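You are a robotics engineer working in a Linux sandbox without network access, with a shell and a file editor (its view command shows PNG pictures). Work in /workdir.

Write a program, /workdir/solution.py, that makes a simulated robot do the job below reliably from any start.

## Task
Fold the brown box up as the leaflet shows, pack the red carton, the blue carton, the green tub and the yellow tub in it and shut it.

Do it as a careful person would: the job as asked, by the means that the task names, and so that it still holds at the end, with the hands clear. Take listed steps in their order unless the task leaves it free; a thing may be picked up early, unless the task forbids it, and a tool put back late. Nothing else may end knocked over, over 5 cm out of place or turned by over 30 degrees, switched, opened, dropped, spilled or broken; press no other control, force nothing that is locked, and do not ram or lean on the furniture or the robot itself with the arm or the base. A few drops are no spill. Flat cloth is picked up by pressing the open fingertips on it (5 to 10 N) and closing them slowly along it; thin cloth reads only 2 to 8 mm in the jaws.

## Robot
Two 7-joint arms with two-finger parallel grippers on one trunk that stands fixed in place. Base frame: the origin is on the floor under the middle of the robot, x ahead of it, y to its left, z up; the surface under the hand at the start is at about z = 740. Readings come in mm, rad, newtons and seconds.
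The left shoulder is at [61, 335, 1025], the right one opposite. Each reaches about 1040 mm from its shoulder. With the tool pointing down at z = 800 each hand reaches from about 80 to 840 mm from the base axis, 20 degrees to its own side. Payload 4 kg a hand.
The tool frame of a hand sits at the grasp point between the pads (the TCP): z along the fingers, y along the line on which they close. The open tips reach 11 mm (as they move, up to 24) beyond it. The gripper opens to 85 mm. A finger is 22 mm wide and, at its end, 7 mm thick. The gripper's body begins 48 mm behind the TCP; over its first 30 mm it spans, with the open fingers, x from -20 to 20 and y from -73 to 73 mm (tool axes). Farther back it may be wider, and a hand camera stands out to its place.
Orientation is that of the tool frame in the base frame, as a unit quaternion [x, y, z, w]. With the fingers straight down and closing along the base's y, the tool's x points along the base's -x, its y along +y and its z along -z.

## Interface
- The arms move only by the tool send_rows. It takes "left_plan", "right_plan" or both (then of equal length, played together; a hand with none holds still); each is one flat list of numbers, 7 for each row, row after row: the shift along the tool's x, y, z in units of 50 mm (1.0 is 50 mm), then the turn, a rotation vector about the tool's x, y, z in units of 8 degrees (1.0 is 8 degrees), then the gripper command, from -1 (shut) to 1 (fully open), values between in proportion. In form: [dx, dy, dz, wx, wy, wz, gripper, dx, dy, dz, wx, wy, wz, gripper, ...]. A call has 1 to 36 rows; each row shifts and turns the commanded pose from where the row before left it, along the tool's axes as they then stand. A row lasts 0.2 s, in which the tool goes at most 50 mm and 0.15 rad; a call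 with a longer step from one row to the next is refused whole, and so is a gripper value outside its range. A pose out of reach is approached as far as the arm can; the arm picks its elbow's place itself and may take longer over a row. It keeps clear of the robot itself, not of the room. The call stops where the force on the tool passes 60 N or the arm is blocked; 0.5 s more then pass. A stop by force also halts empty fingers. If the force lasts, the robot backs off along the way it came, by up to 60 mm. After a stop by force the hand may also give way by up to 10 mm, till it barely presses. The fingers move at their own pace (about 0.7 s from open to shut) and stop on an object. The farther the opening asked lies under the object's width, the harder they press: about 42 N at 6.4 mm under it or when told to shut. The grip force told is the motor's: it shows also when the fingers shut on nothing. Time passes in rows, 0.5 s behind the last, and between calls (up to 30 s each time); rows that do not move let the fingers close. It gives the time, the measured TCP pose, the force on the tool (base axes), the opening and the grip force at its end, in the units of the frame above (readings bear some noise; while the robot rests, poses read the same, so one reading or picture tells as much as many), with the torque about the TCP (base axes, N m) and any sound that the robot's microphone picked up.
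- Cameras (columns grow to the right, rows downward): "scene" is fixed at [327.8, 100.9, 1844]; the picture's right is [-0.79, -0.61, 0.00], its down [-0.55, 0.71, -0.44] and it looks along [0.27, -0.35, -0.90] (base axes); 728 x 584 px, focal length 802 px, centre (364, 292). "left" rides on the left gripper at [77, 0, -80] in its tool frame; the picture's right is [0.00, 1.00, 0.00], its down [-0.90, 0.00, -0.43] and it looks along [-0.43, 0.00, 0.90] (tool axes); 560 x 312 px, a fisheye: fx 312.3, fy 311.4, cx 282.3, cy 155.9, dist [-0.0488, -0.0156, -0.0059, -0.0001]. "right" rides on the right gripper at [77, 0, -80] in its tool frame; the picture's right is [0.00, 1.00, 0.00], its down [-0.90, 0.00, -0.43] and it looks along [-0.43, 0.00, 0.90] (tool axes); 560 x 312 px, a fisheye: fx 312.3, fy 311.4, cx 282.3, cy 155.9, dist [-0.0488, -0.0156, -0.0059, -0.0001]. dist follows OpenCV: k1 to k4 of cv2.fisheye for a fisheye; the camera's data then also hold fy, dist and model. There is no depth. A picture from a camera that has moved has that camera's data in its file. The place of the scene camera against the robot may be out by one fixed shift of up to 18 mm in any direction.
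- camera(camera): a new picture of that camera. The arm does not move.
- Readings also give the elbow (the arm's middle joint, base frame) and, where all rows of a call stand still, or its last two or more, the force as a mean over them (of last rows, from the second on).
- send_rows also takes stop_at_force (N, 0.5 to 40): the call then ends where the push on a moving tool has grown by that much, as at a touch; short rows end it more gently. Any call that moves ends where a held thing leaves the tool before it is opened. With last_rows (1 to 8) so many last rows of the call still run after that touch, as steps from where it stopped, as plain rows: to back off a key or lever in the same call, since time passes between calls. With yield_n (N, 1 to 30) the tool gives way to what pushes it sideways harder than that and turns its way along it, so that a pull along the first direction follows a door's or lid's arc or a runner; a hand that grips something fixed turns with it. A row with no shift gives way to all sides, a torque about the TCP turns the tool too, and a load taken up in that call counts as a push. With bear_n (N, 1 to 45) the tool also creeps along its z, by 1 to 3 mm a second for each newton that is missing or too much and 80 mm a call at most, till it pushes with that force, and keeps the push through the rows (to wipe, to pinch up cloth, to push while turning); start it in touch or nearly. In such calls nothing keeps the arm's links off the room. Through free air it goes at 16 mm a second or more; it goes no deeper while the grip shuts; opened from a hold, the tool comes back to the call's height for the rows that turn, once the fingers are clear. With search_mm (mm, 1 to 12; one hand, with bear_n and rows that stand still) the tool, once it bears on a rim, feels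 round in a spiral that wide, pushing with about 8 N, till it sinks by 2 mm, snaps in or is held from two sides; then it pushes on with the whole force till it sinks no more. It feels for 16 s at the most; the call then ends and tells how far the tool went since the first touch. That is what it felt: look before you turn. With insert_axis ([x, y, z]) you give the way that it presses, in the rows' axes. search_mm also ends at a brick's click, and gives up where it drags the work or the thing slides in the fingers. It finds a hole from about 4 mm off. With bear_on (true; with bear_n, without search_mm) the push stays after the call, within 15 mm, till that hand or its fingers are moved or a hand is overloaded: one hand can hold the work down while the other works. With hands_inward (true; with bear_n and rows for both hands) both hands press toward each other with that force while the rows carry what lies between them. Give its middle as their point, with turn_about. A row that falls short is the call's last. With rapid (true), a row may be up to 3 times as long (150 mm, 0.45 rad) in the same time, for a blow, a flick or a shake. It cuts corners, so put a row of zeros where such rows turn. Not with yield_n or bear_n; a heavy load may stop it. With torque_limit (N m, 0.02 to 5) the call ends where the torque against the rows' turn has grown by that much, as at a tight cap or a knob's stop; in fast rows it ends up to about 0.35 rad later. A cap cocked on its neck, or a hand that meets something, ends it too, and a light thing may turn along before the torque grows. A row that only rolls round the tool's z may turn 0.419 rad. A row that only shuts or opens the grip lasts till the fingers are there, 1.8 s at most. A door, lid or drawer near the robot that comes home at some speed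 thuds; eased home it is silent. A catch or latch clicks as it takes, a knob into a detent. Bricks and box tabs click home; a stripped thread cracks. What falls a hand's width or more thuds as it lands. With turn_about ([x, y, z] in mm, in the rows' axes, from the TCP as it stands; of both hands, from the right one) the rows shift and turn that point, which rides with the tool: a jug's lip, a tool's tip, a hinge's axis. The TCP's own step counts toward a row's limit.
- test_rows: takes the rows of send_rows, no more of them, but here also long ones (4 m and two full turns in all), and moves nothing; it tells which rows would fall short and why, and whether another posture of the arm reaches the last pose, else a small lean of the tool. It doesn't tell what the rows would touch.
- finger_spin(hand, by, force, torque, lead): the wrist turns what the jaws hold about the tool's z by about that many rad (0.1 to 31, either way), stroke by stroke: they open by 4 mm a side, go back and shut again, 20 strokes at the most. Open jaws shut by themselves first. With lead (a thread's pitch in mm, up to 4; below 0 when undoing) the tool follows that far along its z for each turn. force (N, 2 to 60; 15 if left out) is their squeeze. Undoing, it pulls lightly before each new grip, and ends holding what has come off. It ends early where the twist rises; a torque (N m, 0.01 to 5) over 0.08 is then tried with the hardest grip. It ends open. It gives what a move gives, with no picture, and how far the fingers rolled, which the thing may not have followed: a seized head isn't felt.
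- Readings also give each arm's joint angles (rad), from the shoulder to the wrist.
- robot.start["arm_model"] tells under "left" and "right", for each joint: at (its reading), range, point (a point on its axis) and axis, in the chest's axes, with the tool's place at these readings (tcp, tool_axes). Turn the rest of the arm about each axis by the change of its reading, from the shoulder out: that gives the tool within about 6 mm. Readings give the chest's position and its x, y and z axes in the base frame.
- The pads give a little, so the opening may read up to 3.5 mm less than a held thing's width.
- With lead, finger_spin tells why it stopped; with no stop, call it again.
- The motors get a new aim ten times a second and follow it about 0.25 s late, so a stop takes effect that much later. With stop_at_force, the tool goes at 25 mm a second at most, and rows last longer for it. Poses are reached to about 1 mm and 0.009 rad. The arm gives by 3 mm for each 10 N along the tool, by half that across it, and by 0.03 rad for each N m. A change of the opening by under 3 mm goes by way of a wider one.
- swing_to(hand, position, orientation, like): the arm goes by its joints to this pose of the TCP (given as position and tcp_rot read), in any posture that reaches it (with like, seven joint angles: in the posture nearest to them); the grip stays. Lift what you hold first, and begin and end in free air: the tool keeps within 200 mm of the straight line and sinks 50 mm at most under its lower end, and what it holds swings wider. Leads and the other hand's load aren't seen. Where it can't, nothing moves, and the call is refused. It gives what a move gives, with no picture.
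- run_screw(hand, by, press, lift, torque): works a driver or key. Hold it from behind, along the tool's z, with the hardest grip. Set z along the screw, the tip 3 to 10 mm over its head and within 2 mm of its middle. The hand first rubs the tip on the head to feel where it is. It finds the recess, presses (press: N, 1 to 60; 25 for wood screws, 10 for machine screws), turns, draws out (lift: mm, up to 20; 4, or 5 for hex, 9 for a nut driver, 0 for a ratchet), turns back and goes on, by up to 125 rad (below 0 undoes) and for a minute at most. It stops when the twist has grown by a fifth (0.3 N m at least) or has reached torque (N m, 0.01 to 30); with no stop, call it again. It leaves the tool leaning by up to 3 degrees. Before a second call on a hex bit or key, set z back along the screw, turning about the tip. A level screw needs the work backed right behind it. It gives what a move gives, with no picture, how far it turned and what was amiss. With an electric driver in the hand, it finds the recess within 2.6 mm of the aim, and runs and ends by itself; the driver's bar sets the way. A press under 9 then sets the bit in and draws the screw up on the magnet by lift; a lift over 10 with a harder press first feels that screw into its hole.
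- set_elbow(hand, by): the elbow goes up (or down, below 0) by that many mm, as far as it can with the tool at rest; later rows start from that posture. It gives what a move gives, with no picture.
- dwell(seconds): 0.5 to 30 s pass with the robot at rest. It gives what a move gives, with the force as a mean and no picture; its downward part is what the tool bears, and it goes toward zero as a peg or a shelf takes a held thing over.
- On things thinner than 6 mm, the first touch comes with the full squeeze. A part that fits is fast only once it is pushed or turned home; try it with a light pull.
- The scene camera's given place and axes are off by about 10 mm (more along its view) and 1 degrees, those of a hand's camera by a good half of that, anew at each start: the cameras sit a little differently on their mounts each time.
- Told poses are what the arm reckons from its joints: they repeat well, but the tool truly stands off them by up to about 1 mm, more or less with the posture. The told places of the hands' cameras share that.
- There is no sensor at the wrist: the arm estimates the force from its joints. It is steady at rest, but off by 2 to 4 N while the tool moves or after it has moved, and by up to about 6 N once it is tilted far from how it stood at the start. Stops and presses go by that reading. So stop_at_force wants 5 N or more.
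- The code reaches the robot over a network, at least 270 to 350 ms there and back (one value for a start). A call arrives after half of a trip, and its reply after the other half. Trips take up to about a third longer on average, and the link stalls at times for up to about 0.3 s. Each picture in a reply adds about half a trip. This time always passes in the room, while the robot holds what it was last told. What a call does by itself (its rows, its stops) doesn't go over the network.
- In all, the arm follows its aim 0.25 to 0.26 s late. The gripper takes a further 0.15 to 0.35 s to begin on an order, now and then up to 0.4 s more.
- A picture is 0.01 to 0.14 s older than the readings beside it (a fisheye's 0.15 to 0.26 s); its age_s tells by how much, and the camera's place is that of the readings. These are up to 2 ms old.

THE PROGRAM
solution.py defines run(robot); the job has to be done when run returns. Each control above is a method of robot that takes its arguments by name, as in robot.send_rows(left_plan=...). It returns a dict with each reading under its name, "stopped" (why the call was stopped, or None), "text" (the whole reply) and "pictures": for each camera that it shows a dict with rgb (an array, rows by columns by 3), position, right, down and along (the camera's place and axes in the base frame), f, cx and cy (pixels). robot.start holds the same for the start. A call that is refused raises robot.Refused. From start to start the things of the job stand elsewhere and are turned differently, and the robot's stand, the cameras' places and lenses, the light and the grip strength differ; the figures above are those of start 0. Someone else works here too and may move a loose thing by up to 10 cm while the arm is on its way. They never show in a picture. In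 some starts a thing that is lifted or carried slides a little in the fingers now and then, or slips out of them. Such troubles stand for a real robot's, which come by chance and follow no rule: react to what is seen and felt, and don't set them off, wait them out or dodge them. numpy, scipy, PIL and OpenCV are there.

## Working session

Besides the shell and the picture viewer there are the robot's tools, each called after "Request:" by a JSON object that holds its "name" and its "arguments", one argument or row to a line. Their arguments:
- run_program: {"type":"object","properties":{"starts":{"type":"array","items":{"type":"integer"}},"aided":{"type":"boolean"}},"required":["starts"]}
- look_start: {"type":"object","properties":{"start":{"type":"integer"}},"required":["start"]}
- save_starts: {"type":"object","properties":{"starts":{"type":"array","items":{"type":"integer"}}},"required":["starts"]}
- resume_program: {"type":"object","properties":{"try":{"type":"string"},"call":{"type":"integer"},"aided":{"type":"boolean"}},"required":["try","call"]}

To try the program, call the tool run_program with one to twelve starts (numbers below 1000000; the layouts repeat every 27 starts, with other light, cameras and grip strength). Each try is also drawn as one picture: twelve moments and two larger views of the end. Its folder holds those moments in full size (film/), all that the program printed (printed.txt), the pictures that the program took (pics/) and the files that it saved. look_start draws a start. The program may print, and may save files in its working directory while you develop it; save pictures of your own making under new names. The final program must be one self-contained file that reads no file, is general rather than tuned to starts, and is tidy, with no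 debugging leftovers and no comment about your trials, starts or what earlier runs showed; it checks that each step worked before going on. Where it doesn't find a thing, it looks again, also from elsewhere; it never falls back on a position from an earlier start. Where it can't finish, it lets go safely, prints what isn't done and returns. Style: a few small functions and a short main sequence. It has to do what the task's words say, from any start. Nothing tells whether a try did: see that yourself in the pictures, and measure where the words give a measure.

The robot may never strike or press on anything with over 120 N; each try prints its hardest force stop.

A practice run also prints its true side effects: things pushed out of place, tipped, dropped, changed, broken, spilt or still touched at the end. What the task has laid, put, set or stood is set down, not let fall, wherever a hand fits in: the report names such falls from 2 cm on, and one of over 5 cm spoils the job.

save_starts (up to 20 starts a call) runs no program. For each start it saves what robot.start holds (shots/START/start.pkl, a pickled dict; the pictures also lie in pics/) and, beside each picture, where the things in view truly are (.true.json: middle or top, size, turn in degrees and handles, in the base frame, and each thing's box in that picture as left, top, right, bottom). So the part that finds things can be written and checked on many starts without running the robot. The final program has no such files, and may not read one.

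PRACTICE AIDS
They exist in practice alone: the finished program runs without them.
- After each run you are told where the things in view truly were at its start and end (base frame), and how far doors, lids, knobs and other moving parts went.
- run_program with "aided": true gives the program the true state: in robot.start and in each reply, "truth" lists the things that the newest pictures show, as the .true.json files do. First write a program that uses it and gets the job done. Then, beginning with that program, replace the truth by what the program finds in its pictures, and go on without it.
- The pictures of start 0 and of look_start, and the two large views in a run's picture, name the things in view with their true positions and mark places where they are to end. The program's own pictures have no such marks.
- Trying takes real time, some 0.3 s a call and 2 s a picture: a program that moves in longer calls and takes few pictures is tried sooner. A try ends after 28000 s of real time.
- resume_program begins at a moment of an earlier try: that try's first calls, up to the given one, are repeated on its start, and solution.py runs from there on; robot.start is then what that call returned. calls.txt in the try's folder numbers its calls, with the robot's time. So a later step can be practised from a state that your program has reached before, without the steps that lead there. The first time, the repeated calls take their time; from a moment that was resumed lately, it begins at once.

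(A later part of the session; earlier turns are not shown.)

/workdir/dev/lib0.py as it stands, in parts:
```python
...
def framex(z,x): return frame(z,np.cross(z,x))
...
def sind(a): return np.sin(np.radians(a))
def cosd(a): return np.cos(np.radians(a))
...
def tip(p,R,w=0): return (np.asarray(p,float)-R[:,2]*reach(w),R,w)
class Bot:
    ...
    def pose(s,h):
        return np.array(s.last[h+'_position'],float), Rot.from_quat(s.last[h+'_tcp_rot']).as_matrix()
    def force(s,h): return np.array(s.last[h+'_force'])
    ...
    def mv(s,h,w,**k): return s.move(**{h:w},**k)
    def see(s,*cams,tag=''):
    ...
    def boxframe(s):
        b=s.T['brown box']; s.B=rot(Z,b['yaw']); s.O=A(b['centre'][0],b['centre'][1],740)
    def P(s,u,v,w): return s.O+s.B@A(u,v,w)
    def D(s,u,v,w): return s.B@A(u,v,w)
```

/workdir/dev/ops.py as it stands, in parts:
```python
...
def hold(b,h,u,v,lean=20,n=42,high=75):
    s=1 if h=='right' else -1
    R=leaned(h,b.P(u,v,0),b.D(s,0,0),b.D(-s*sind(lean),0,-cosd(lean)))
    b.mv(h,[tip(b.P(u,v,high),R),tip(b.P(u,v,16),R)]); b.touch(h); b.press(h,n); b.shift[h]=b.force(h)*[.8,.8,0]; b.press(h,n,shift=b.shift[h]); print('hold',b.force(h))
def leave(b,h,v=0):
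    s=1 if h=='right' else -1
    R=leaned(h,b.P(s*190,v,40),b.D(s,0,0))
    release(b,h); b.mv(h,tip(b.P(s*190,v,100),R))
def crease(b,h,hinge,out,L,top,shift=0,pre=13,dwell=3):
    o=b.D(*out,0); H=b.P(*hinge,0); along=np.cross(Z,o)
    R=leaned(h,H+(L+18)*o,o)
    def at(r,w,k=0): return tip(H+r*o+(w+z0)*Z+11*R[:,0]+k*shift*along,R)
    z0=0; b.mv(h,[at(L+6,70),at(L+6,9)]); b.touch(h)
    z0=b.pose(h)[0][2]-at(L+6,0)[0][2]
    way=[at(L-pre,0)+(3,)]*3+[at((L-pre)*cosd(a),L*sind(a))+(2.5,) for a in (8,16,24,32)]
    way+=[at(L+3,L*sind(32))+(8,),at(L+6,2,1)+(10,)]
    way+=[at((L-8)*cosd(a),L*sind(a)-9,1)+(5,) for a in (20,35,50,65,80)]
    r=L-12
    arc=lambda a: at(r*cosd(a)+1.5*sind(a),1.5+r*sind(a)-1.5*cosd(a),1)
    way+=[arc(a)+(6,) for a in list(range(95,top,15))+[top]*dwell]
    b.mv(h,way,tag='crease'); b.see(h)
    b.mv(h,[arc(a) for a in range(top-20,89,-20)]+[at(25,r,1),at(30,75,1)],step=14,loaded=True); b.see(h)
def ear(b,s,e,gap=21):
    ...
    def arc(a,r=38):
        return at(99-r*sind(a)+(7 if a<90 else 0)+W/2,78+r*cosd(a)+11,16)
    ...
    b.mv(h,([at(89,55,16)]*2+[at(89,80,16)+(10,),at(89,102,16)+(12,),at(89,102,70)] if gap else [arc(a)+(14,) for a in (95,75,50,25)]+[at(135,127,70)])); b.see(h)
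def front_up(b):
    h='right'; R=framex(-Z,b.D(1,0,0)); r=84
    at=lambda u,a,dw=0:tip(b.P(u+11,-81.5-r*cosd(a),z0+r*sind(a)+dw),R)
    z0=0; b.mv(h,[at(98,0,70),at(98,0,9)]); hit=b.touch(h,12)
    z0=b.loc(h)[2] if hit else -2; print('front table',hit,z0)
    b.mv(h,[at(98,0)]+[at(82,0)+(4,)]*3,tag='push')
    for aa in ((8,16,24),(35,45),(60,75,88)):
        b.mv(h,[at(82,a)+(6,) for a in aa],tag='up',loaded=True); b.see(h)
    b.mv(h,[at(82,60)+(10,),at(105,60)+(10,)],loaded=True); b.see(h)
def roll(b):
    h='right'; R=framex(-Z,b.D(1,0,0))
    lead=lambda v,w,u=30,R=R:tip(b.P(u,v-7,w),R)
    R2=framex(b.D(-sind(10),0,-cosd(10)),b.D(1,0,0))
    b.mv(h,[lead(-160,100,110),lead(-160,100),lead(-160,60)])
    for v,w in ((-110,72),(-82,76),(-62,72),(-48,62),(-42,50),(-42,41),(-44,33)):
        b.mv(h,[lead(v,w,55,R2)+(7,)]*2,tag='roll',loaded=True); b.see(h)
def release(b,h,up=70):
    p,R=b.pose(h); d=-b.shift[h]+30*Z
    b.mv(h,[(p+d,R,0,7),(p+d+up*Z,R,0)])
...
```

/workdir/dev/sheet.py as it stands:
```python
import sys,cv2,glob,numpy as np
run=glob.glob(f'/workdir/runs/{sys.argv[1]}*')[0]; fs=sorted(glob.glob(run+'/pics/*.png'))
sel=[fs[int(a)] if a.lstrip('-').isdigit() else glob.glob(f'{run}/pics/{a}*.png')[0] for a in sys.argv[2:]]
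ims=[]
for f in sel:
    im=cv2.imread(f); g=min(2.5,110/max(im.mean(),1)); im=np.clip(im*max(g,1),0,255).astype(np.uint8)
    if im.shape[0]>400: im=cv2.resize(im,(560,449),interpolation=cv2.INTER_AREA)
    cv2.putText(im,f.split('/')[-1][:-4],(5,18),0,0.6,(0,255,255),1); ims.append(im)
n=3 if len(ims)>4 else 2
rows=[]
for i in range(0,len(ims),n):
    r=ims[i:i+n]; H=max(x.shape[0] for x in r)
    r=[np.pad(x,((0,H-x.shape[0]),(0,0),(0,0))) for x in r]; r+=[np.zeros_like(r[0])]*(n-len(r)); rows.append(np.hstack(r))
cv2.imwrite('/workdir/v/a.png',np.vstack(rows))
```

View /workdir/v/b.png

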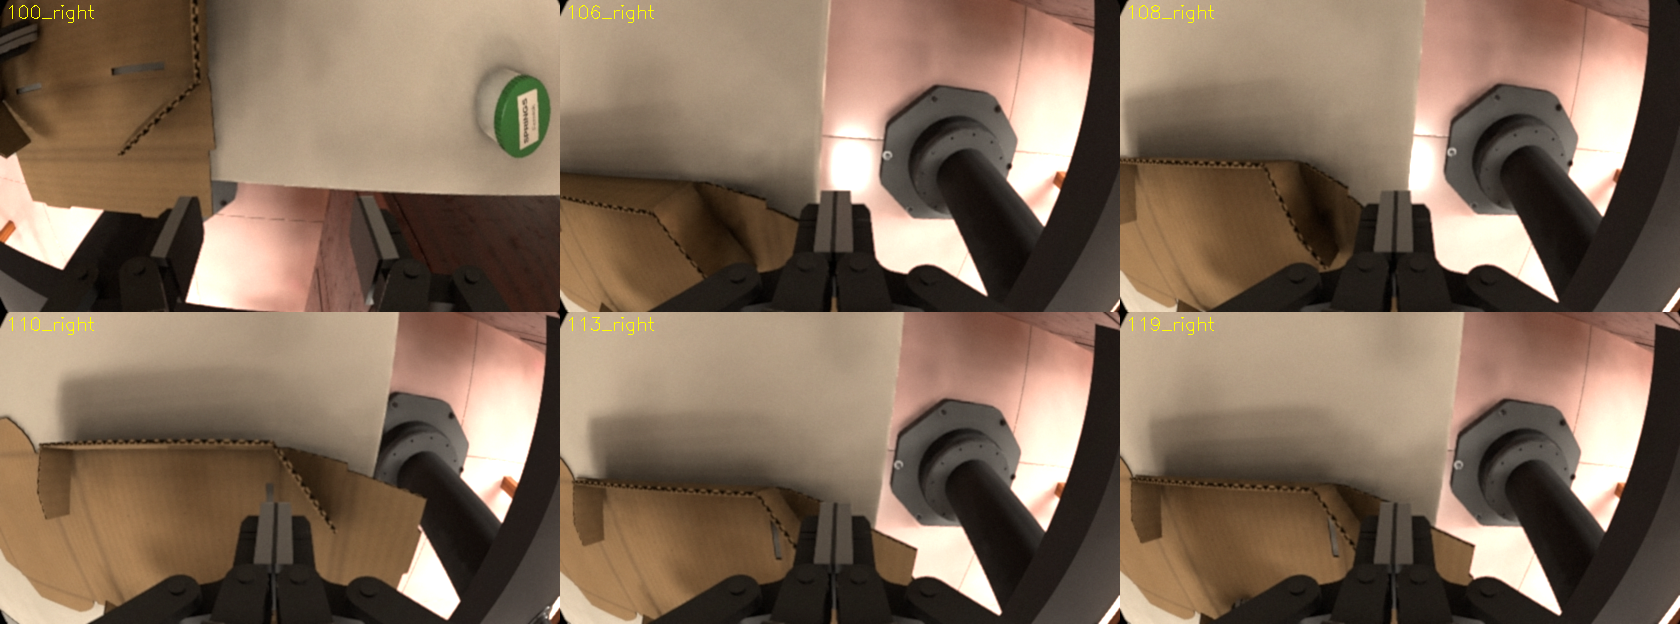

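View /workdir/runs/022_start0/film.png

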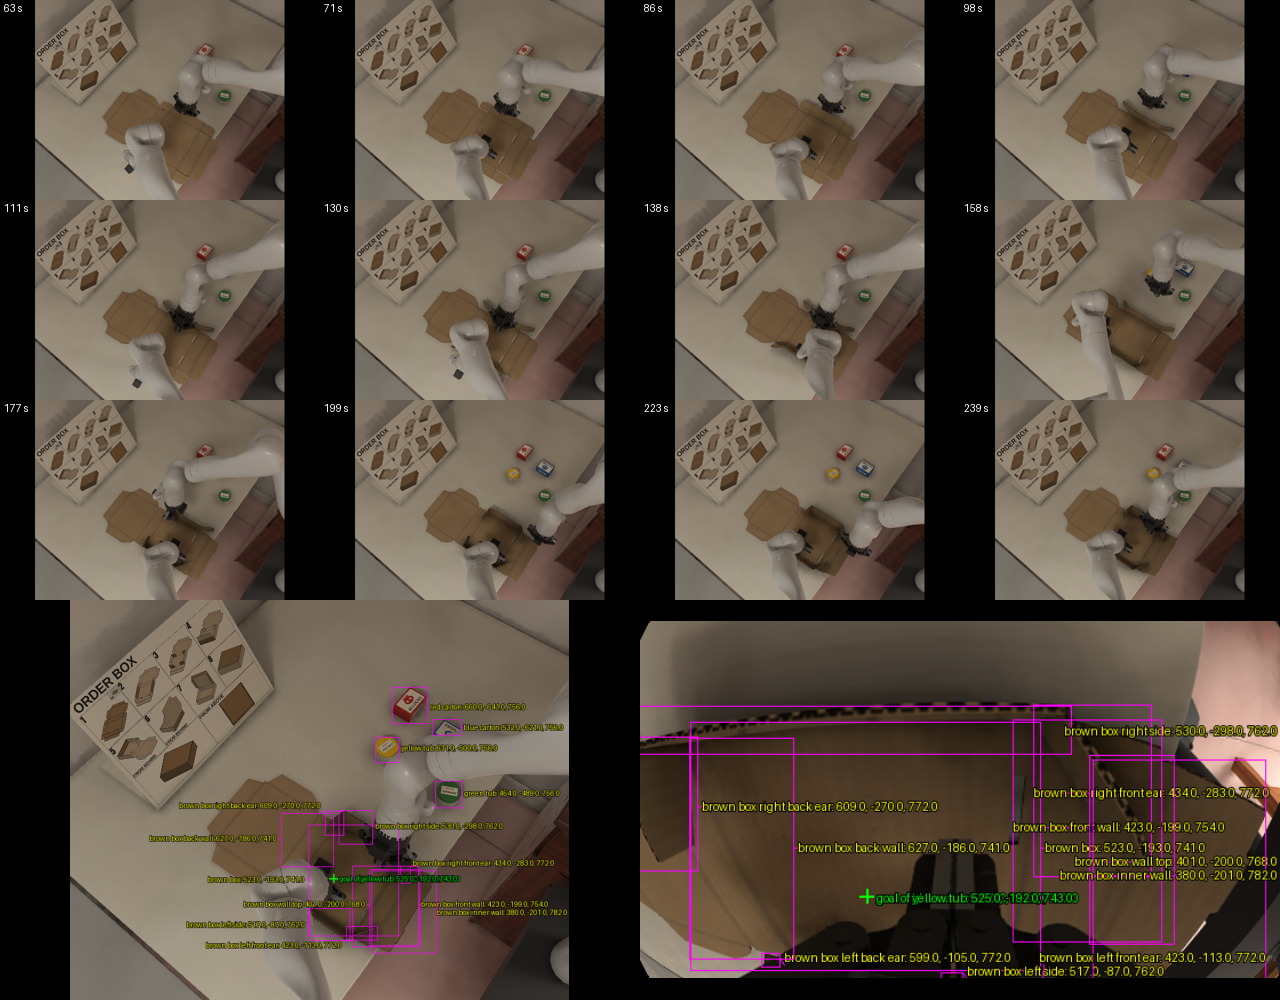

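```bash
cd /workdir/dev; python - <<'E'
s=open('ops.py').read()
s=s.replace("def crease(b,h,hinge,out,L,top,shift=0,pre=13,dwell=3):","def crease(b,h,hinge,out,L,top,shift=0,pre=13,dwell=3,deep=0):")
s=s.replace("""    b.mv(h,way,tag='crease'); b.see(h)
""","""    if deep: p,_,_=arc(top); way+=[(p-deep*Z,R,0,4)]*4
    b.mv(h,way,tag='crease'); b.see(h)
""")
i=s.index('def roll(b):'); j=s.index('def release')
s=s[:i]+'''def roll(b,u=45,upto=99):
    h='right'
    def at(v,w,lean,side):
        R=framex(b.D(-sind(10),cosd(10)*sind(lean),-cosd(10)*cosd(lean)),b.D(1,0,0))
        return tip(b.P(u,v,w)-side*7*b.D(0,cosd(lean),sind(lean)),R)
    b.mv(h,[at(-175,110,15,1),at(-175,48,15,1)])
    steps=[[(-150,50,15,1),(-132,58,15,1),(-112,68,10,1),(-95,73,5,1),(-78,75,0,1)],
           [(-58,73,0,1),(-44,62,0,1)],[(-36,50,0,1),(-33,42,0,1)],
           [(-45,33,-5,-1),(-48,24,-10,-1)],[(-54,17,-15,-1),(-61,13,-20,-1)],[(-70,11,-20,-1),(-77,10,-20,-1)],[(-84,9,-20,-1)]*3]
    for st in steps[:upto]:
        b.mv(h,[at(*p)+(6,) for p in st],tag='roll',loaded=True); b.see(h)
'''+s[j:]
open('ops.py','w').write(s)
E
cat > e10.py <<'E'
def run(robot):
    b=Bot(robot,23); b.quiet=True
    b.see('scene'); b.boxframe()
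    hold(b,'left',-45,0); b.see('right'); b.boxframe(); crease(b,'right',(96.5,0),(1,0),45,170,dwell=1,deep=12)
    leave(b,'left'); hold(b,'right',45,0); b.see('left'); b.boxframe(); crease(b,'left',(-96.5,0),(-1,0),45,170,dwell=1,deep=12)
    ear(b,-1,-1,26); ear(b,-1,1)
    leave(b,'right'); hold(b,'left',-35,0); b.see('right'); b.boxframe()
    ear(b,1,1); ear(b,1,-1,26); b.boxframe()
    front_up(b); b.boxframe(); roll(b); b.see('scene')
E
cat lib0.py ops.py e10.py > ../solution.py
```

```text
(no output)
```

Request:
{"name": "resume_program", "arguments": {
  "try": "012_start0",
  "call": 23,
  "aided": true
}}

```text
start 0: the program ran to its end; ended at 237 s after 77 calls; force stops 3, the hardest at 73 N; side effects: ox box is still touched; ox box roll is still touched; ox box inner is still touched; ox box right front ear is still touched; picture: runs/023_start0/film.png
truly, at the start (base frame, mm): brown box middle [587.0, -235.0, 741.0], turned -82.0 degrees; red carton middle [726.0, 82.0, 756.0], turned -54.0 degrees; brown box inside top [589.0, -235.0, 743.0], turned -82.0 degrees; blue carton middle [640.0, -41.0, 756.0], turned 77.0 degrees; green tub middle [454.0, -489.0, 756.0], turned 27.0 degrees; yellow tub middle [631.0, -500.0, 756.0], turned 78.0 degrees; brown box right front ear middle [499.0, -368.0, 741.0], turned to -0.0 degrees (shut 90.0, open 0.0); brown box right side middle [605.0, -353.0, 741.0], turned to 0.0 degrees (shut 90.0, open 0.0); pivot pin middle [707.0, 462.0, 749.0], turned -90.0 degrees; brown box front wall middle [484.0, -250.0, 741.0], turned to -0.0 degrees (shut 90.0, open 0.0); brown box wall top middle [458.0, -254.0, 741.0], turned to -0.0 degrees (shut 90.0, open 0.0); brown box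 inner wall middle [433.0, -258.0, 741.0], turned to 0.0 degrees (shut 90.0, open 0.0); ball knob middle [715.0, 392.0, 754.0], turned -90.0 degrees; brown box right back ear middle [707.0, -337.0, 741.0], turned to 0.0 degrees (shut 90.0, open 0.0); red lever middle [775.0, 517.0, 756.0], turned -93.0 degrees; brown box back wall middle [690.0, -220.0, 741.0], turned to -0.0 degrees (shut 90.0, open 0.0)
truly, at the end (base frame, mm): brown box middle [571.0, -169.0, 741.0], turned -74.0 degrees; red carton middle [660.0, -641.0, 756.0], turned -90.0 degrees; brown box inside top [573.0, -168.0, 743.0], turned -74.0 degrees; blue carton middle [532.0, -621.0, 756.0], turned 0.0 degrees; green tub middle [454.0, -489.0, 756.0], turned 27.0 degrees; yellow tub middle [631.0, -500.0, 756.0], turned 78.0 degrees; brown box wall top middle [452.0, -202.0, 750.0], turned to 120.2 degrees (shut 90.0, open 0.0); brown box inner wall middle [469.0, -197.0, 768.0], turned to 7.8 degrees (shut 90.0, open 0.0); brown box front wall middle [471.0, -197.0, 744.0], turned to 7.2 degrees (shut 90.0, open 0.0); brown box right front ear middle [515.0, -262.0, 770.0], turned to 88.5 degrees (shut 90.0, open 0.0); brown box left front ear middle [473.0, -115.0, 773.0], turned to 86.1 degrees (shut 90.0, open 0.0); brown box left side middle [543.0, -68.0, 763.0], turned to 69.1 degrees (shut 90.0, open 0.0); brown box left back ear middle [627.0, -69.0, 772.0], turned to 84.7 degrees (shut 90.0, open 0.0); brown box back wall middle [672.0, -141.0, 742.0], turned to 0.0 degrees (shut 90.0, open 0.0); brown box right side middle [599.0, -267.0, 764.0], turned to 76.2 degrees (shut 90.0, open 0.0); brown box right back ear middle [670.0, -221.0, 769.0], turned to 83.1 degrees (shut 90.0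, open 0.0)
truly, parts that move: brown box right front ear turns from 90 (shut) to 0 (open) degrees: -0 at the start, -78.9 to 152.6 on the way, 88.5 at the end; brown box right side turns from 90 (shut) to 0 (open) degrees: 0 at the start, 0 to 161.3 on the way, 76.2 at the end; brown box front wall turns from 90 (shut) to 0 (open) degrees: -0 at the start, -0 to 107.2 on the way, 7.2 at the end; brown box wall top turns from 90 (shut) to 0 (open) degrees: -0 at the start, -1.1 to 120.2 on the way, 120.2 at the end; brown box inner wall turns from 90 (shut) to 0 (open) degrees: 0 at the start, -8.6 to 7.8 on the way, 7.8 at the end; brown box right back ear turns from 90 (shut) to 0 (open) degrees: 0 at the start, -78.9 to 154.7 on the way, 83.1 at the end; brown box back wall turns from 90 (shut) to 0 (open) degrees: -0 at the start, -0 to 0.2 on the way, 0 at the end; brown box left side turns from 90 (shut) to 0 (open) degrees: -0.2 at the start, -0.2 to 161 on the way, 69.1 at the end
 -3.8 -1.3] 1d w0 Fr[-1 -8 -2] 
#78  seen: f_wall=21 i_wall=3 w_top=4 ([521.0, -190.0, 741.0], -86.0, 0)
#79 t=204.8 up Fl[ 2  1 43] | r e[-1.6 -3.7 -0.9] 1d w0 Fr[-2 -6 -3] 
#80  seen: f_wall=43 ([521.0, -190.0, 741.0], -86.0, 0)
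#81 t=208.6 up Fl[ 2  1 43] | r e[-2.  -4.6 -1.1] 1d w0 Fr[-1 -7 -1] 
#82  seen: f_wall=87 lf_ear=89 rf_ear=89 r_side=82 ([521.0, -189.0, 741.0], -87.0, 0)
#84  seen: f_wall=43 i_wall=1 lf_ear=82 rf_ear=82 w_top=1 ([521.0, -189.0, 741.0], -87.0, 0)
#85 t=214.3  Fl[ 2  1 43] | r e[-0.3 -0.6 50.8] 0d w0 Fr[0 2 0] right hand out of reach, : row 4 (row 4: joint 4 at its end (1 is at the shoulder); short by 20.0 mm and 0.0 rad)
#86 t=220.6 roll Fl[ 2  0 43] | r e[-0.8  0.1 -0.3] 1d w0 Fr[-4 -1  0] 
#87  seen: f_wall=91 i_wall=6 lf_ear=91 l_side=81 rf_ear=91 w_top=8 ([521.0, -189.0, 741.0], -87.0, 0)
#88 t=223.2 roll Fl[ 9 -2 40] | r e[-17.3  -1.7  12. ] 2d w0 Fr[-30  -4  36] 
#89  seen: f_wall=97 i_wall=2 lf_ear=128 l_side=76 rf_ear=142 r_side=79 ([528.0, -187.0, 741.0], -83.0, 0)
#90 t=225.5 roll Fl[14  1 41] | r e[-19.7  -1.8  16.4] 1d w0 Fr[-33  -4  44] 
#91  seen: f_wall=107 i_wall=-9 lf_ear=152 l_side=66 rf_ear=152 r_side=66 w_top=-1 ([534.0, -183.0, 741.0], -80.0, 0)
#92 t=227.2 roll Fl[0 2 6] | r e[-17.9  -2.3  39.2] 9d w0 Fr[-1  0  8] stops so far: 1, the hardest at 67 N stopped in row 2 (right hand): the force on the tool passed its limit at 67 N (the readings are from after the stop); the commanded pose is now the measured one
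#93  seen: f_wall=87 i_wall=2 lf_ear=88 rf_ear=88 r_side=68 w_top=2 ([554.0, -176.0, 741.0], -77.0, 0)
#94 t=229.8 roll | r e[ 2.3  0.1 53.2] 14d w0 Fr[-1  0  4] stops so far: 2, the hardest at 67 N stopped in row 6 (right hand): the force on the tool passed its limit at 67 N (the readings are from after the stop); the commanded pose is now the measured one
#95  seen: f_wall=91 lf_ear=92 rf_ear=92 ([559.0, -175.0, 741.0], -76.0, 0)
#96 t=232.3 roll | r e[22.   1.6 57.5] 10d w0 Fr[-1  1  4] stops so far: 3, the hardest at 73 N stopped in row 7 (right hand): the force on the tool passed its limit at 73 N (the readings are from after the stop); the commanded pose is now the measured one
#97  seen: i_wall=5 w_top=6 ([560.0, -175.0, 741.0], -75.0, 0)
#98 t=236.2 roll Fl[0 1 5] | r e[0.4 1.3 2.3] 0d w0 Fr[0 1 9] stops so far: 3, the hardest at 73 N
#99  seen: f_wall=7 i_wall=8 lf_ear=86 l_side=69 rf_ear=88 r_side=76 w_top=120 ([571.0, -169.0, 741.0], -74.0, 0)
#100  seen:  ([571.0, -169.0, 741.0], -74.0, 0)
```

```bash
cd /workdir; cat runs/023_start0/printed.txt | cut -c1-200 | head -40; ls runs/023_start0/pics | grep png | tail -22 | tr '\n' ' '; python dev/sheet.py 023 -12 -11 -10 -9 -8 -7
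```

```text
#24  seen:  ([520.0, -190.0, 742.0], -85.0, 0)
hold [ 0.9 -2.2 38.7]
#29  seen:  ([521.0, -191.0, 741.0], -85.0, 0)
#33 t=91.1 crease Fl[ 1 -1 40] | r e[-0.1 -0.5 15.4] 1d w0 Fr[-8 -2 30] 
#34  seen: rb_ear=-79 rf_ear=-79 r_side=161 ([521.0, -190.0, 741.0], -85.0, 0)
#36  seen: rb_ear=-39 rf_ear=-39 r_side=86 ([521.0, -190.0, 741.0], -85.0, 0)
hold [ 1.4  1.5 39.4]
#43  seen:  ([521.0, -189.0, 741.0], -85.0, 0)
#47 t=125.7 crease | l e[ 0.4  1.3 15.5] 1d w0 Fl[-7  9 26] Fr[ 2  0 41] 
#48  seen: lb_ear=-78 lf_ear=-78 l_side=161 ([521.0, -191.0, 741.0], -85.0, 0)
#50  seen: lb_ear=-39 lf_ear=-39 l_side=86 ([521.0, -191.0, 741.0], -85.0, 0)
#51 t=139.1 ear | l e[-0.2 -0.2  0.5] 0d w26 Fl[ 0 -1  1] Fr[ 1  0 41] 
#52  seen: lf_ear=152 l_side=83 ([521.0, -191.0, 741.0], -85.0, 0)
#54  seen: lf_ear=82 ([521.0, -191.0, 741.0], -85.0, 0)
#55 t=150.0 ear | l e[-1.3 -0.4 -0.9] 0d w21 Fl[ 0 -1  1] Fr[ 1  0 42] 
#56  seen: lb_ear=157 l_side=85 ([521.0, -191.0, 741.0], -85.0, 0)
#58  seen: lb_ear=85 l_side=83 ([521.0, -191.0, 741.0], -85.0, 0)
hold [ 1.8 -4.  37.4]
#65  seen:  ([522.0, -192.0, 741.0], -85.0, 0)
#66 t=177.5 ear Fl[ 1 -3 41] | r e[-0.4 -0.8  0. ] 0d w21 Fr[0 0 0] 
#67  seen: rb_ear=155 ([522.0, -192.0, 741.0], -85.0, 0)
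#69  seen: rb_ear=84 r_side=84 ([522.0, -192.0, 741.0], -85.0, 0)
#70 t=188.4 ear Fl[ 1 -2 41] | r e[0.3 0.2 0.2] 0d w26 Fr[-1  0  1] 
#71  seen: rf_ear=151 ([522.0, -192.0, 741.0], -85.0, 0)
#73  seen: rf_ear=82 ([522.0, -192.0, 741.0], -85.0, 0)
front table False -2
#76 t=200.2 push Fl[ 2  0 43] | r e[-0.9 -4.6  0. ] 1d w0 Fr[ -1 -10   0] 
#77 t=202.2 up Fl[ 2  0 43] | r e[-1.3 -3.8 -1.3] 1d w0 Fr[-1 -8 -2] 
#78  seen: f_wall=21 i_wall=3 w_top=4 ([521.0, -190.0, 741.0], -86.0, 0)
#79 t=204.8 up Fl[ 2  1 43] | r e[-1.6 -3.7 -0.9] 1d w0 Fr[-2 -6 -3] 
#80  seen: f_wall=43 ([521.0, -190.0, 741.0], -86.0, 0)
#81 t=208.6 up Fl[ 2  1 43] | r e[-2.  -4.6 -1.1] 1d w0 Fr[-1 -7 -1] 
#82  seen: f_wall=87 lf_ear=89 rf_ear=89 r_side=82 ([521.0, -189.0, 741.0], -87.0, 0)
#84  seen: f_wall=43 i_wall=1 lf_ear=82 rf_ear=82 w_top=1 ([521.0, -189.0, 741.0], -87.0, 0)
#85 t=214.3  Fl[ 2  1 43] | r e[-0.3 -0.6 50.8] 0d w0 Fr[0 2 0] right hand out of reach, : row 4 (row 4: joint 4 at its end (1 is at the shoulder); short by 20.0 mm and 0.0 rad)
#86 t=220.6 roll Fl[ 2  0 43] | r e[-0.8  0.1 -0.3] 1d w0 Fr[-4 -1  0] 
#87  seen: f_wall=91 i_wall=6 lf_ear=91 l_side=81 rf_ear=91 w_top=8 ([521.0, -189.0, 741.0], -87.0, 0)
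#88 t=223.2 roll Fl[ 9 -2 40] | r e[-17.3  -1.7  12. ] 2d w0 Fr[-30  -4  36] 
#89  seen: f_wall=97 i_wall=2 lf_ear=128 l_side=76 rf_ear=142 r_side=79 ([528.0, -187.0, 741.0], -83.0, 0)
#90 t=225.5 roll Fl[14  1 41] | r e[-19.7  -1.8  16.4] 1d w0 Fr[-33  -4  44] 
071_left.png 074_left.png 076_left.png 079_left.png 081_left.png 089_right.png 092_right.png 094_right.png 097_right.png 099_right.png 105_right.png 107_right.png 109_right.png 112_right.png 115_right.png 118_right.png 120_right.png 122_right.png 124_right.png 126_right.png 129_right.png 130_scene.png 
```

View /workdir/v/a.png

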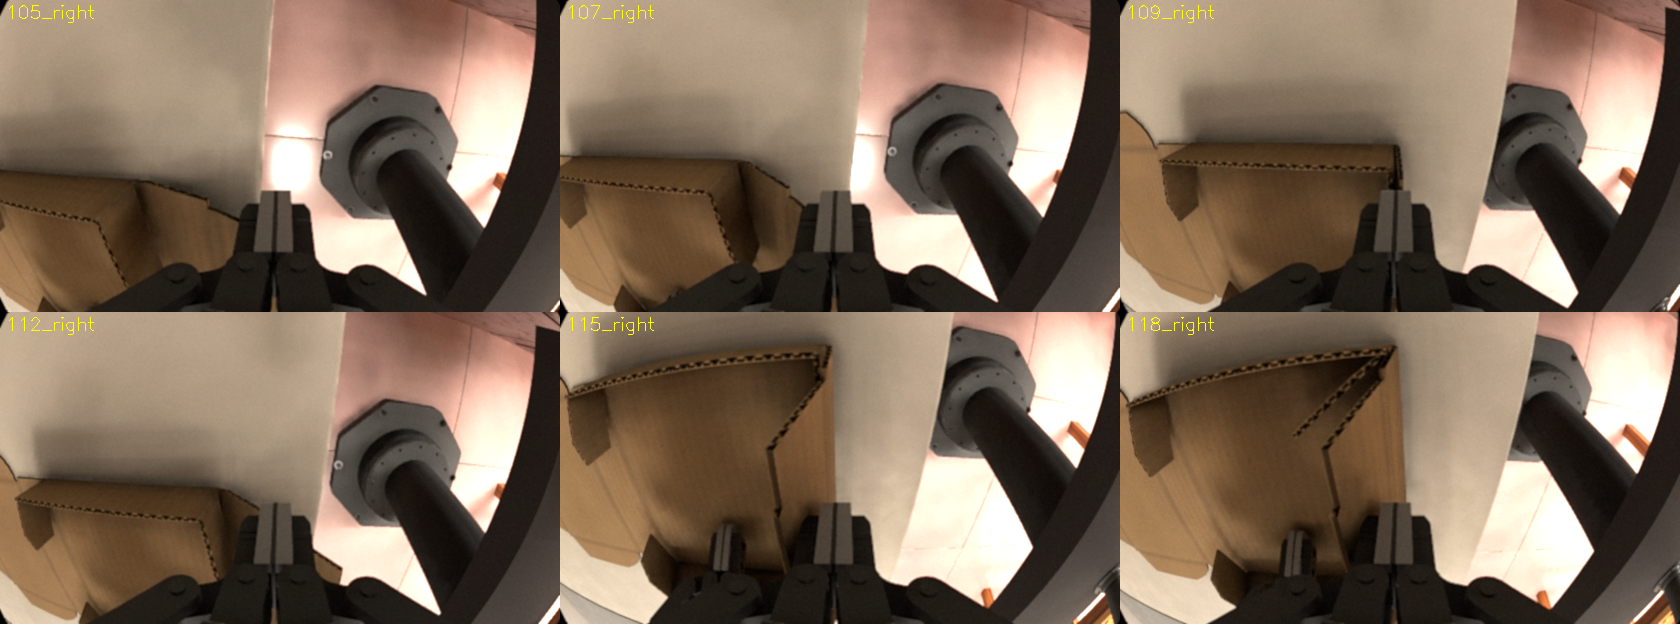

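```bash
cd /workdir/dev; python - <<'E'
s=open('ops.py').read()
i=s.index('def front_up(b):'); j=s.index('def release')
s=s[:i]+'''def front_up(b,h='left'):
    s=1 if h=='right' else -1
    R=framex(-Z,b.D(s,0,0)); r=84
    at=lambda u,a:tip(b.P(s*(u+11),-81.5-r*cosd(a),-1+r*sind(a)),R)
    b.mv(h,[(at(98,0)[0]+70*Z,R,0),(at(98,0)[0]+9*Z,R,0),at(98,0)+(4,)]+[at(82,0)+(4,)]*3+[at(82,a)+(6,) for a in (8,16,24,35,45,60,75,90,90)],tag='up'); b.see(h)
    b.mv(h,[at(82,60)+(10,),at(105,60)+(10,)],loaded=True); b.see(h)
def roll(b,h='left',u=35,upto=99):
    s=1 if h=='right' else -1
    def at(c,r,rho,lean,off=8.5):
        R=framex(b.D(-s*sind(10),cosd(10)*sind(lean),-cosd(10)*cosd(lean)),b.D(s,0,0))
        v=c[0]+r*sind(rho)-off*cosd(rho); w=c[1]+r*cosd(rho)+off*sind(rho)
        return tip(b.P(s*u,v,w)+7*R[:,2],R)
    F,T,I=(-81.5,1.5),(-81.5,46.5),(-74.5,46.5)
    p,R,_=at(F,92,-62,25); b.mv(h,[(p+50*Z-20*b.B[:,1],R,0),(p-15*b.B[:,1],R,0)])
    steps=[[(F,87,-50,25),(F,84,-35,25),(F,81,-20,25),(F,80,0,25)],
           [(T,35,20,25),(T,36,40,20)],[(T,38,60,15),(T,40,80,10)],[(I,34,100,0),(I,34,120,-5)],
           [(I,34,140,-15),(I,33,155,-20)],[(I,32,170,-25),(I,31,180,-25)],[(I,31,180,-25,0)]*3,[(I,31,180,-25,-6)]*3]
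    for st in steps[:upto]:
        b.mv(h,[at(*p)+(6,) for p in st],tag='roll',loaded=True); b.see(h)
        if np.linalg.norm(b.force(h))>25: break
    return at
'''+s[j:]
open('ops.py','w').write(s)
E
cat > e10.py <<'E'
def run(robot):
    b=Bot(robot,73); b.quiet=True
    b.see('scene'); b.see('right'); b.boxframe()
    leave(b,'left'); hold(b,'right',35,15); b.see('left'); b.boxframe()
    front_up(b); b.boxframe(); roll(b); b.see('scene')
    b.mv('left',[(b.pose('left')[0]+10*b.B[:,1],b.pose('left')[1],0,5)]*3); b.see('left')
E
cat lib0.py ops.py e10.py > ../solution.py
```

```text
(no output)
```

Request:
{"name": "resume_program", "arguments": {
  "try": "023_start0",
  "call": 73,
  "aided": true
}}

```text
start 0: the program ran to its end; ended at 238 s after 24 calls; force stops 0; side effects: ox box is still touched; ox box inner is still touched; picture: runs/024_start0/film.png
truly, at the start (base frame, mm): brown box middle [587.0, -235.0, 741.0], turned -82.0 degrees; red carton middle [726.0, 82.0, 756.0], turned -54.0 degrees; brown box inside top [589.0, -235.0, 743.0], turned -82.0 degrees; blue carton middle [640.0, -41.0, 756.0], turned 77.0 degrees; green tub middle [454.0, -489.0, 756.0], turned 27.0 degrees; yellow tub middle [631.0, -500.0, 756.0], turned 78.0 degrees; brown box right front ear middle [499.0, -368.0, 741.0], turned to -0.0 degrees (shut 90.0, open 0.0); brown box right side middle [605.0, -353.0, 741.0], turned to 0.0 degrees (shut 90.0, open 0.0); pivot pin middle [707.0, 462.0, 749.0], turned -90.0 degrees; brown box front wall middle [484.0, -250.0, 741.0], turned to -0.0 degrees (shut 90.0, open 0.0); brown box wall top middle [458.0, -254.0, 741.0], turned to -0.0 degrees (shut 90.0, open 0.0); brown box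 inner wall middle [433.0, -258.0, 741.0], turned to 0.0 degrees (shut 90.0, open 0.0); ball knob middle [715.0, 392.0, 754.0], turned -90.0 degrees; brown box right back ear middle [707.0, -337.0, 741.0], turned to 0.0 degrees (shut 90.0, open 0.0); red lever middle [775.0, 517.0, 756.0], turned -93.0 degrees; brown box back wall middle [690.0, -220.0, 741.0], turned to -0.0 degrees (shut 90.0, open 0.0)
truly, at the end (base frame, mm): brown box middle [528.0, -196.0, 741.0], turned -88.0 degrees; red carton middle [660.0, -641.0, 756.0], turned -90.0 degrees; brown box inside top [530.0, -196.0, 743.0], turned -88.0 degrees; blue carton middle [532.0, -621.0, 756.0], turned 0.0 degrees; green tub middle [454.0, -489.0, 756.0], turned 27.0 degrees; brown box inner wall middle [473.0, -198.0, 810.0], turned to 1.7 degrees (shut 90.0, open 0.0); brown box wall top middle [460.0, -198.0, 788.0], turned to 12.0 degrees (shut 90.0, open 0.0); brown box right side middle [531.0, -302.0, 762.0], turned to 67.5 degrees (shut 90.0, open 0.0); brown box right back ear middle [611.0, -276.0, 772.0], turned to 83.5 degrees (shut 90.0, open 0.0); brown box front wall middle [453.0, -199.0, 763.0], turned to 105.9 degrees (shut 90.0, open 0.0); brown box right front ear middle [477.0, -289.0, 768.0], turned to 148.5 degrees (shut 90.0, open 0.0); brown box left front ear middle [471.0, -107.0, 768.0], turned to 146.9 degrees (shut 90.0, open 0.0); brown box back wall middle [632.0, -193.0, 741.0], turned to 0.2 degrees (shut 90.0, open 0.0); brown box left side middle [525.0, -91.0, 762.0], turned to 67.1 degrees (shut 90.0, open 0.0); brown box left back ear middle [606.0, -112.0, 772.0], turned to 85.1 degrees (shut 90.0, open 0.0); brown box lid middle [731.0, -190.0, 742.0],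 turned to -0.2 degrees (shut 90.0, open 0.0)
truly, parts that move: brown box right front ear turns from 90 (shut) to 0 (open) degrees: -0 at the start, -78.9 to 151.5 on the way, 148.5 at the end; brown box right side turns from 90 (shut) to 0 (open) degrees: 0 at the start, 0 to 161.3 on the way, 67.5 at the end; brown box front wall turns from 90 (shut) to 0 (open) degrees: -0 at the start, -0 to 105.9 on the way, 105.9 at the end; brown box wall top turns from 90 (shut) to 0 (open) degrees: -0 at the start, -0 to 16.9 on the way, 12 at the end; brown box inner wall turns from 90 (shut) to 0 (open) degrees: 0 at the start, 0 to 11.7 on the way, 1.7 at the end; brown box right back ear turns from 90 (shut) to 0 (open) degrees: 0 at the start, -78.9 to 154.7 on the way, 83.5 at the end; brown box back wall turns from 90 (shut) to 0 (open) degrees: -0 at the start, -0 to 0.3 on the way, 0.2 at the end; brown box left side turns from 90 (shut) to 0 (open) degrees: -0.2 at the start, -0.2 to 161 on the way, 67.1 at the end
#74  seen: lb_ear=85 lf_ear=81 l_side=83 rb_ear=84 rf_ear=82 r_side=83 ([522.0, -192.0, 741.0], -85.0, 0)
#75  seen:  ([522.0, -192.0, 741.0], -85.0, 0)
hold [ 1.1  1.7 40. ]
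#82  seen:  ([521.0, -190.0, 741.0], -85.0, 0)
#84 t=218.9 up | l e[-1.8  6.3 -2.7] 1d w0 Fl[-3  8  1] Fr[ 0  0 42] 
#85  seen: f_wall=87 i_wall=4 lf_ear=89 rf_ear=89 w_top=6 ([520.0, -192.0, 741.0], -84.0, 0)
#87  seen: f_wall=43 i_wall=1 lf_ear=82 rf_ear=82 w_top=1 ([520.0, -192.0, 741.0], -84.0, 0)
#89 t=229.8 roll | l e[-0.6  0.1  0.4] 0d w0 Fl[-1  0  1] Fr[ 0  0 42] 
#90  seen: f_wall=89 i_wall=3 lf_ear=89 l_side=81 rf_ear=89 r_side=82 w_top=4 ([520.0, -192.0, 741.0], -84.0, 0)
#91 t=232.3 roll | l e[-3.2 -0.3  0.3] 0d w0 Fl[-6  0  2] Fr[ 1  0 42] 
#92  seen: f_wall=96 i_wall=11 lf_ear=125 l_side=78 rf_ear=136 w_top=17 ([520.0, -192.0, 741.0], -84.0, 0)
#93 t=234.8 roll | l e[-13.7  -2.7  19.1] 1d w0 Fl[-28  11  33] Fr[13 -1 40] 
#94  seen: f_wall=103 i_wall=4 lf_ear=143 l_side=70 rf_ear=147 r_side=72 w_top=15 ([524.0, -194.0, 741.0], -86.0, 0)
#95  seen:  ([524.0, -194.0, 741.0], -86.0, 0)
#97  seen: f_wall=106 i_wall=2 lf_ear=147 l_side=68 r_side=68 w_top=12 ([528.0, -196.0, 741.0], -88.0, 0)
```

```bash
cd /workdir; python - <<'E'
import cv2,glob,numpy as np
fs=sorted(glob.glob('runs/024_start0/pics/*.png')); print([f[-13:] for f in fs])
ims=[cv2.resize(np.clip(cv2.imread(f)*1.7,0,255).astype(np.uint8),None,fx=1.6,fy=1.6,interpolation=cv2.INTER_CUBIC) for f in fs if 'left' in f][-4:]
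cv2.imwrite('v/a.png',np.vstack([np.hstack(ims[:2]),np.hstack(ims[2:])]))
E
```

```text
['100_right.png', '101_scene.png', '102_right.png', '/110_left.png', '/114_left.png', '/116_left.png', '/120_left.png', '/122_left.png', '/124_left.png', '125_scene.png', '/127_left.png']
```

View /workdir/v/a.png

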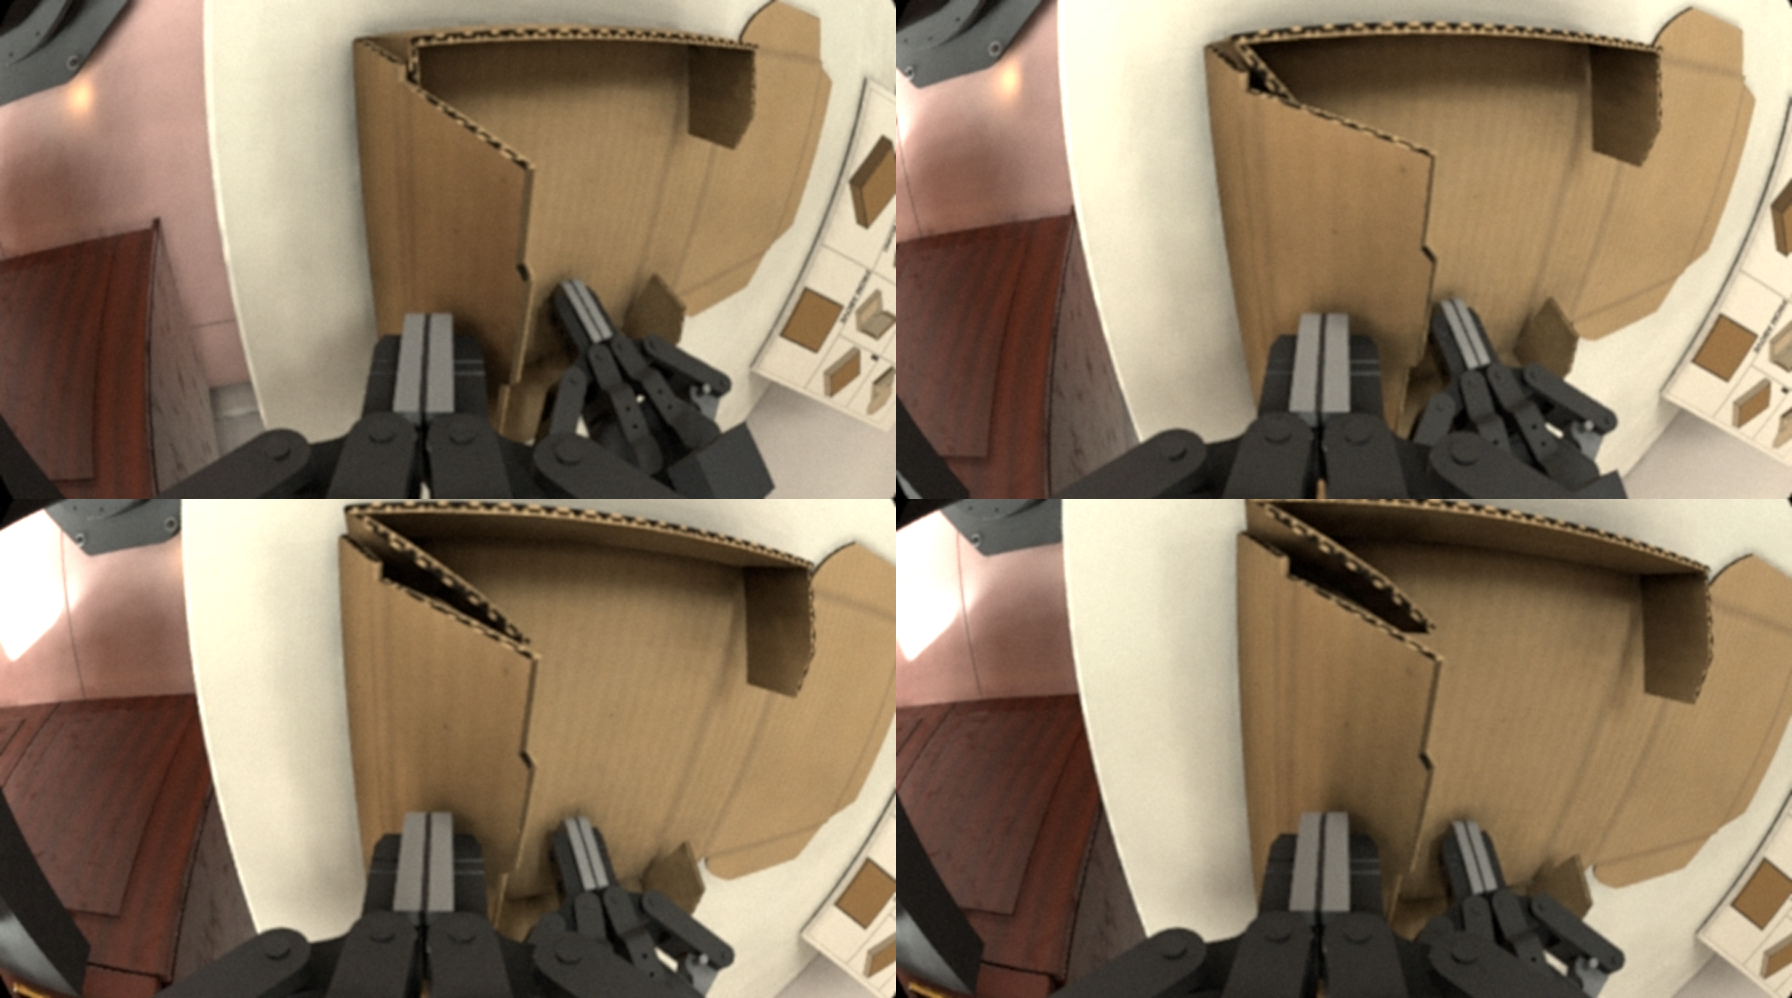

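```bash
cd /workdir; python - <<'E'
import cv2,glob,numpy as np,json
im=cv2.imread('runs/024_start0/pics/125_scene.png')
im=cv2.resize(np.clip(im[130:560,200:680]*1.6,0,255).astype(np.uint8),None,fx=2.2,fy=2.2,interpolation=cv2.INTER_CUBIC)
cv2.imwrite('v/a.png',im)
for n in ('120','122','124','127'):
    c=json.load(open(f'runs/024_start0/pics/{n}_left.json')); print(c['position'],c['along'],c['right'])
E
```

```text
[383.4, -77.0, 895.9] [0.4016, -0.5421, -0.7381] [0.9017, 0.0929, 0.4223]
[412.1, -74.1, 896.1] [0.3349, -0.5523, -0.7633] [0.9356, 0.0988, 0.3391]
[437.3, -72.8, 901.4] [0.1916, -0.5653, -0.8023] [0.9814, 0.0959, 0.1667]
[444.3, -73.0, 901.1] [0.1846, -0.5673, -0.8026] [0.9827, 0.0912, 0.1614]
```

View /workdir/v/a.png

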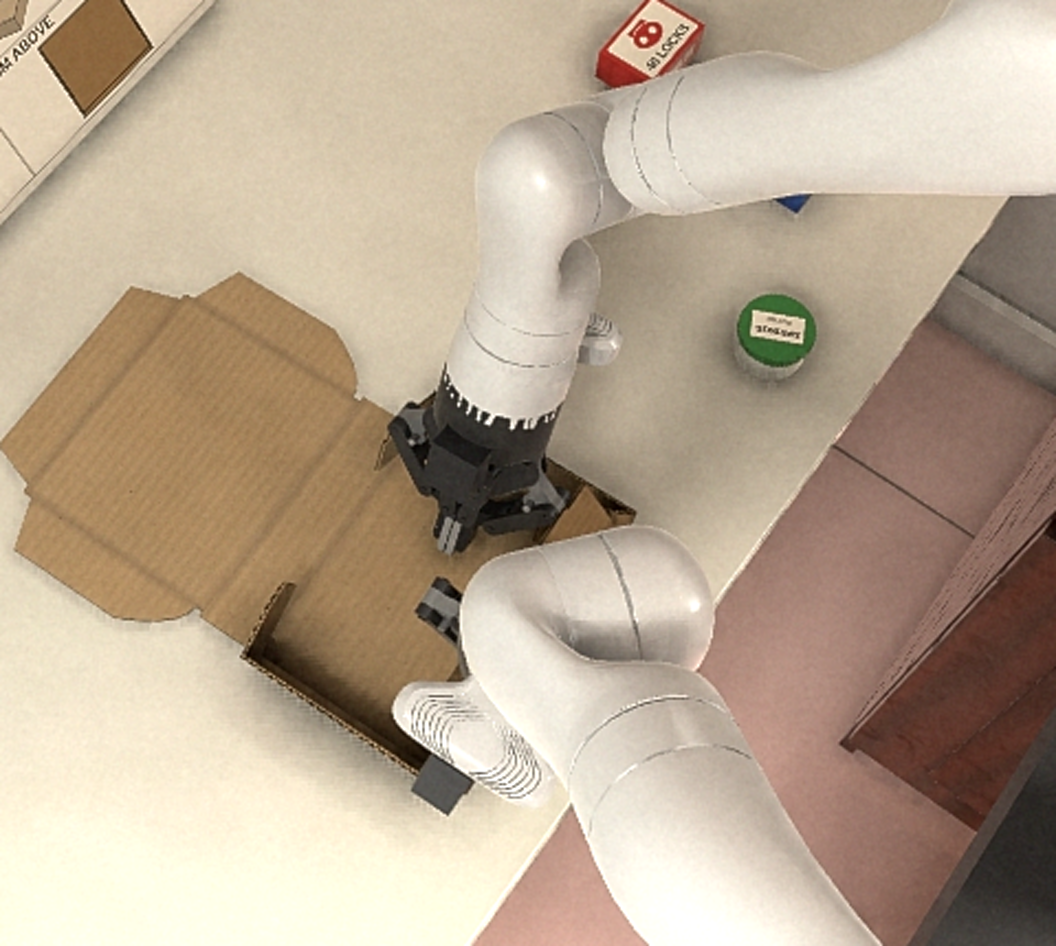

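```bash
cd /workdir/dev; sed -i "s/hold(b,'right',35,15)/hold(b,'right',25,45)/" e10.py; sed -i "s/force(h))>25/force(h))>30/" ops.py; cat lib0.py ops.py e10.py > ../solution.py
```

```text
(no output)
```

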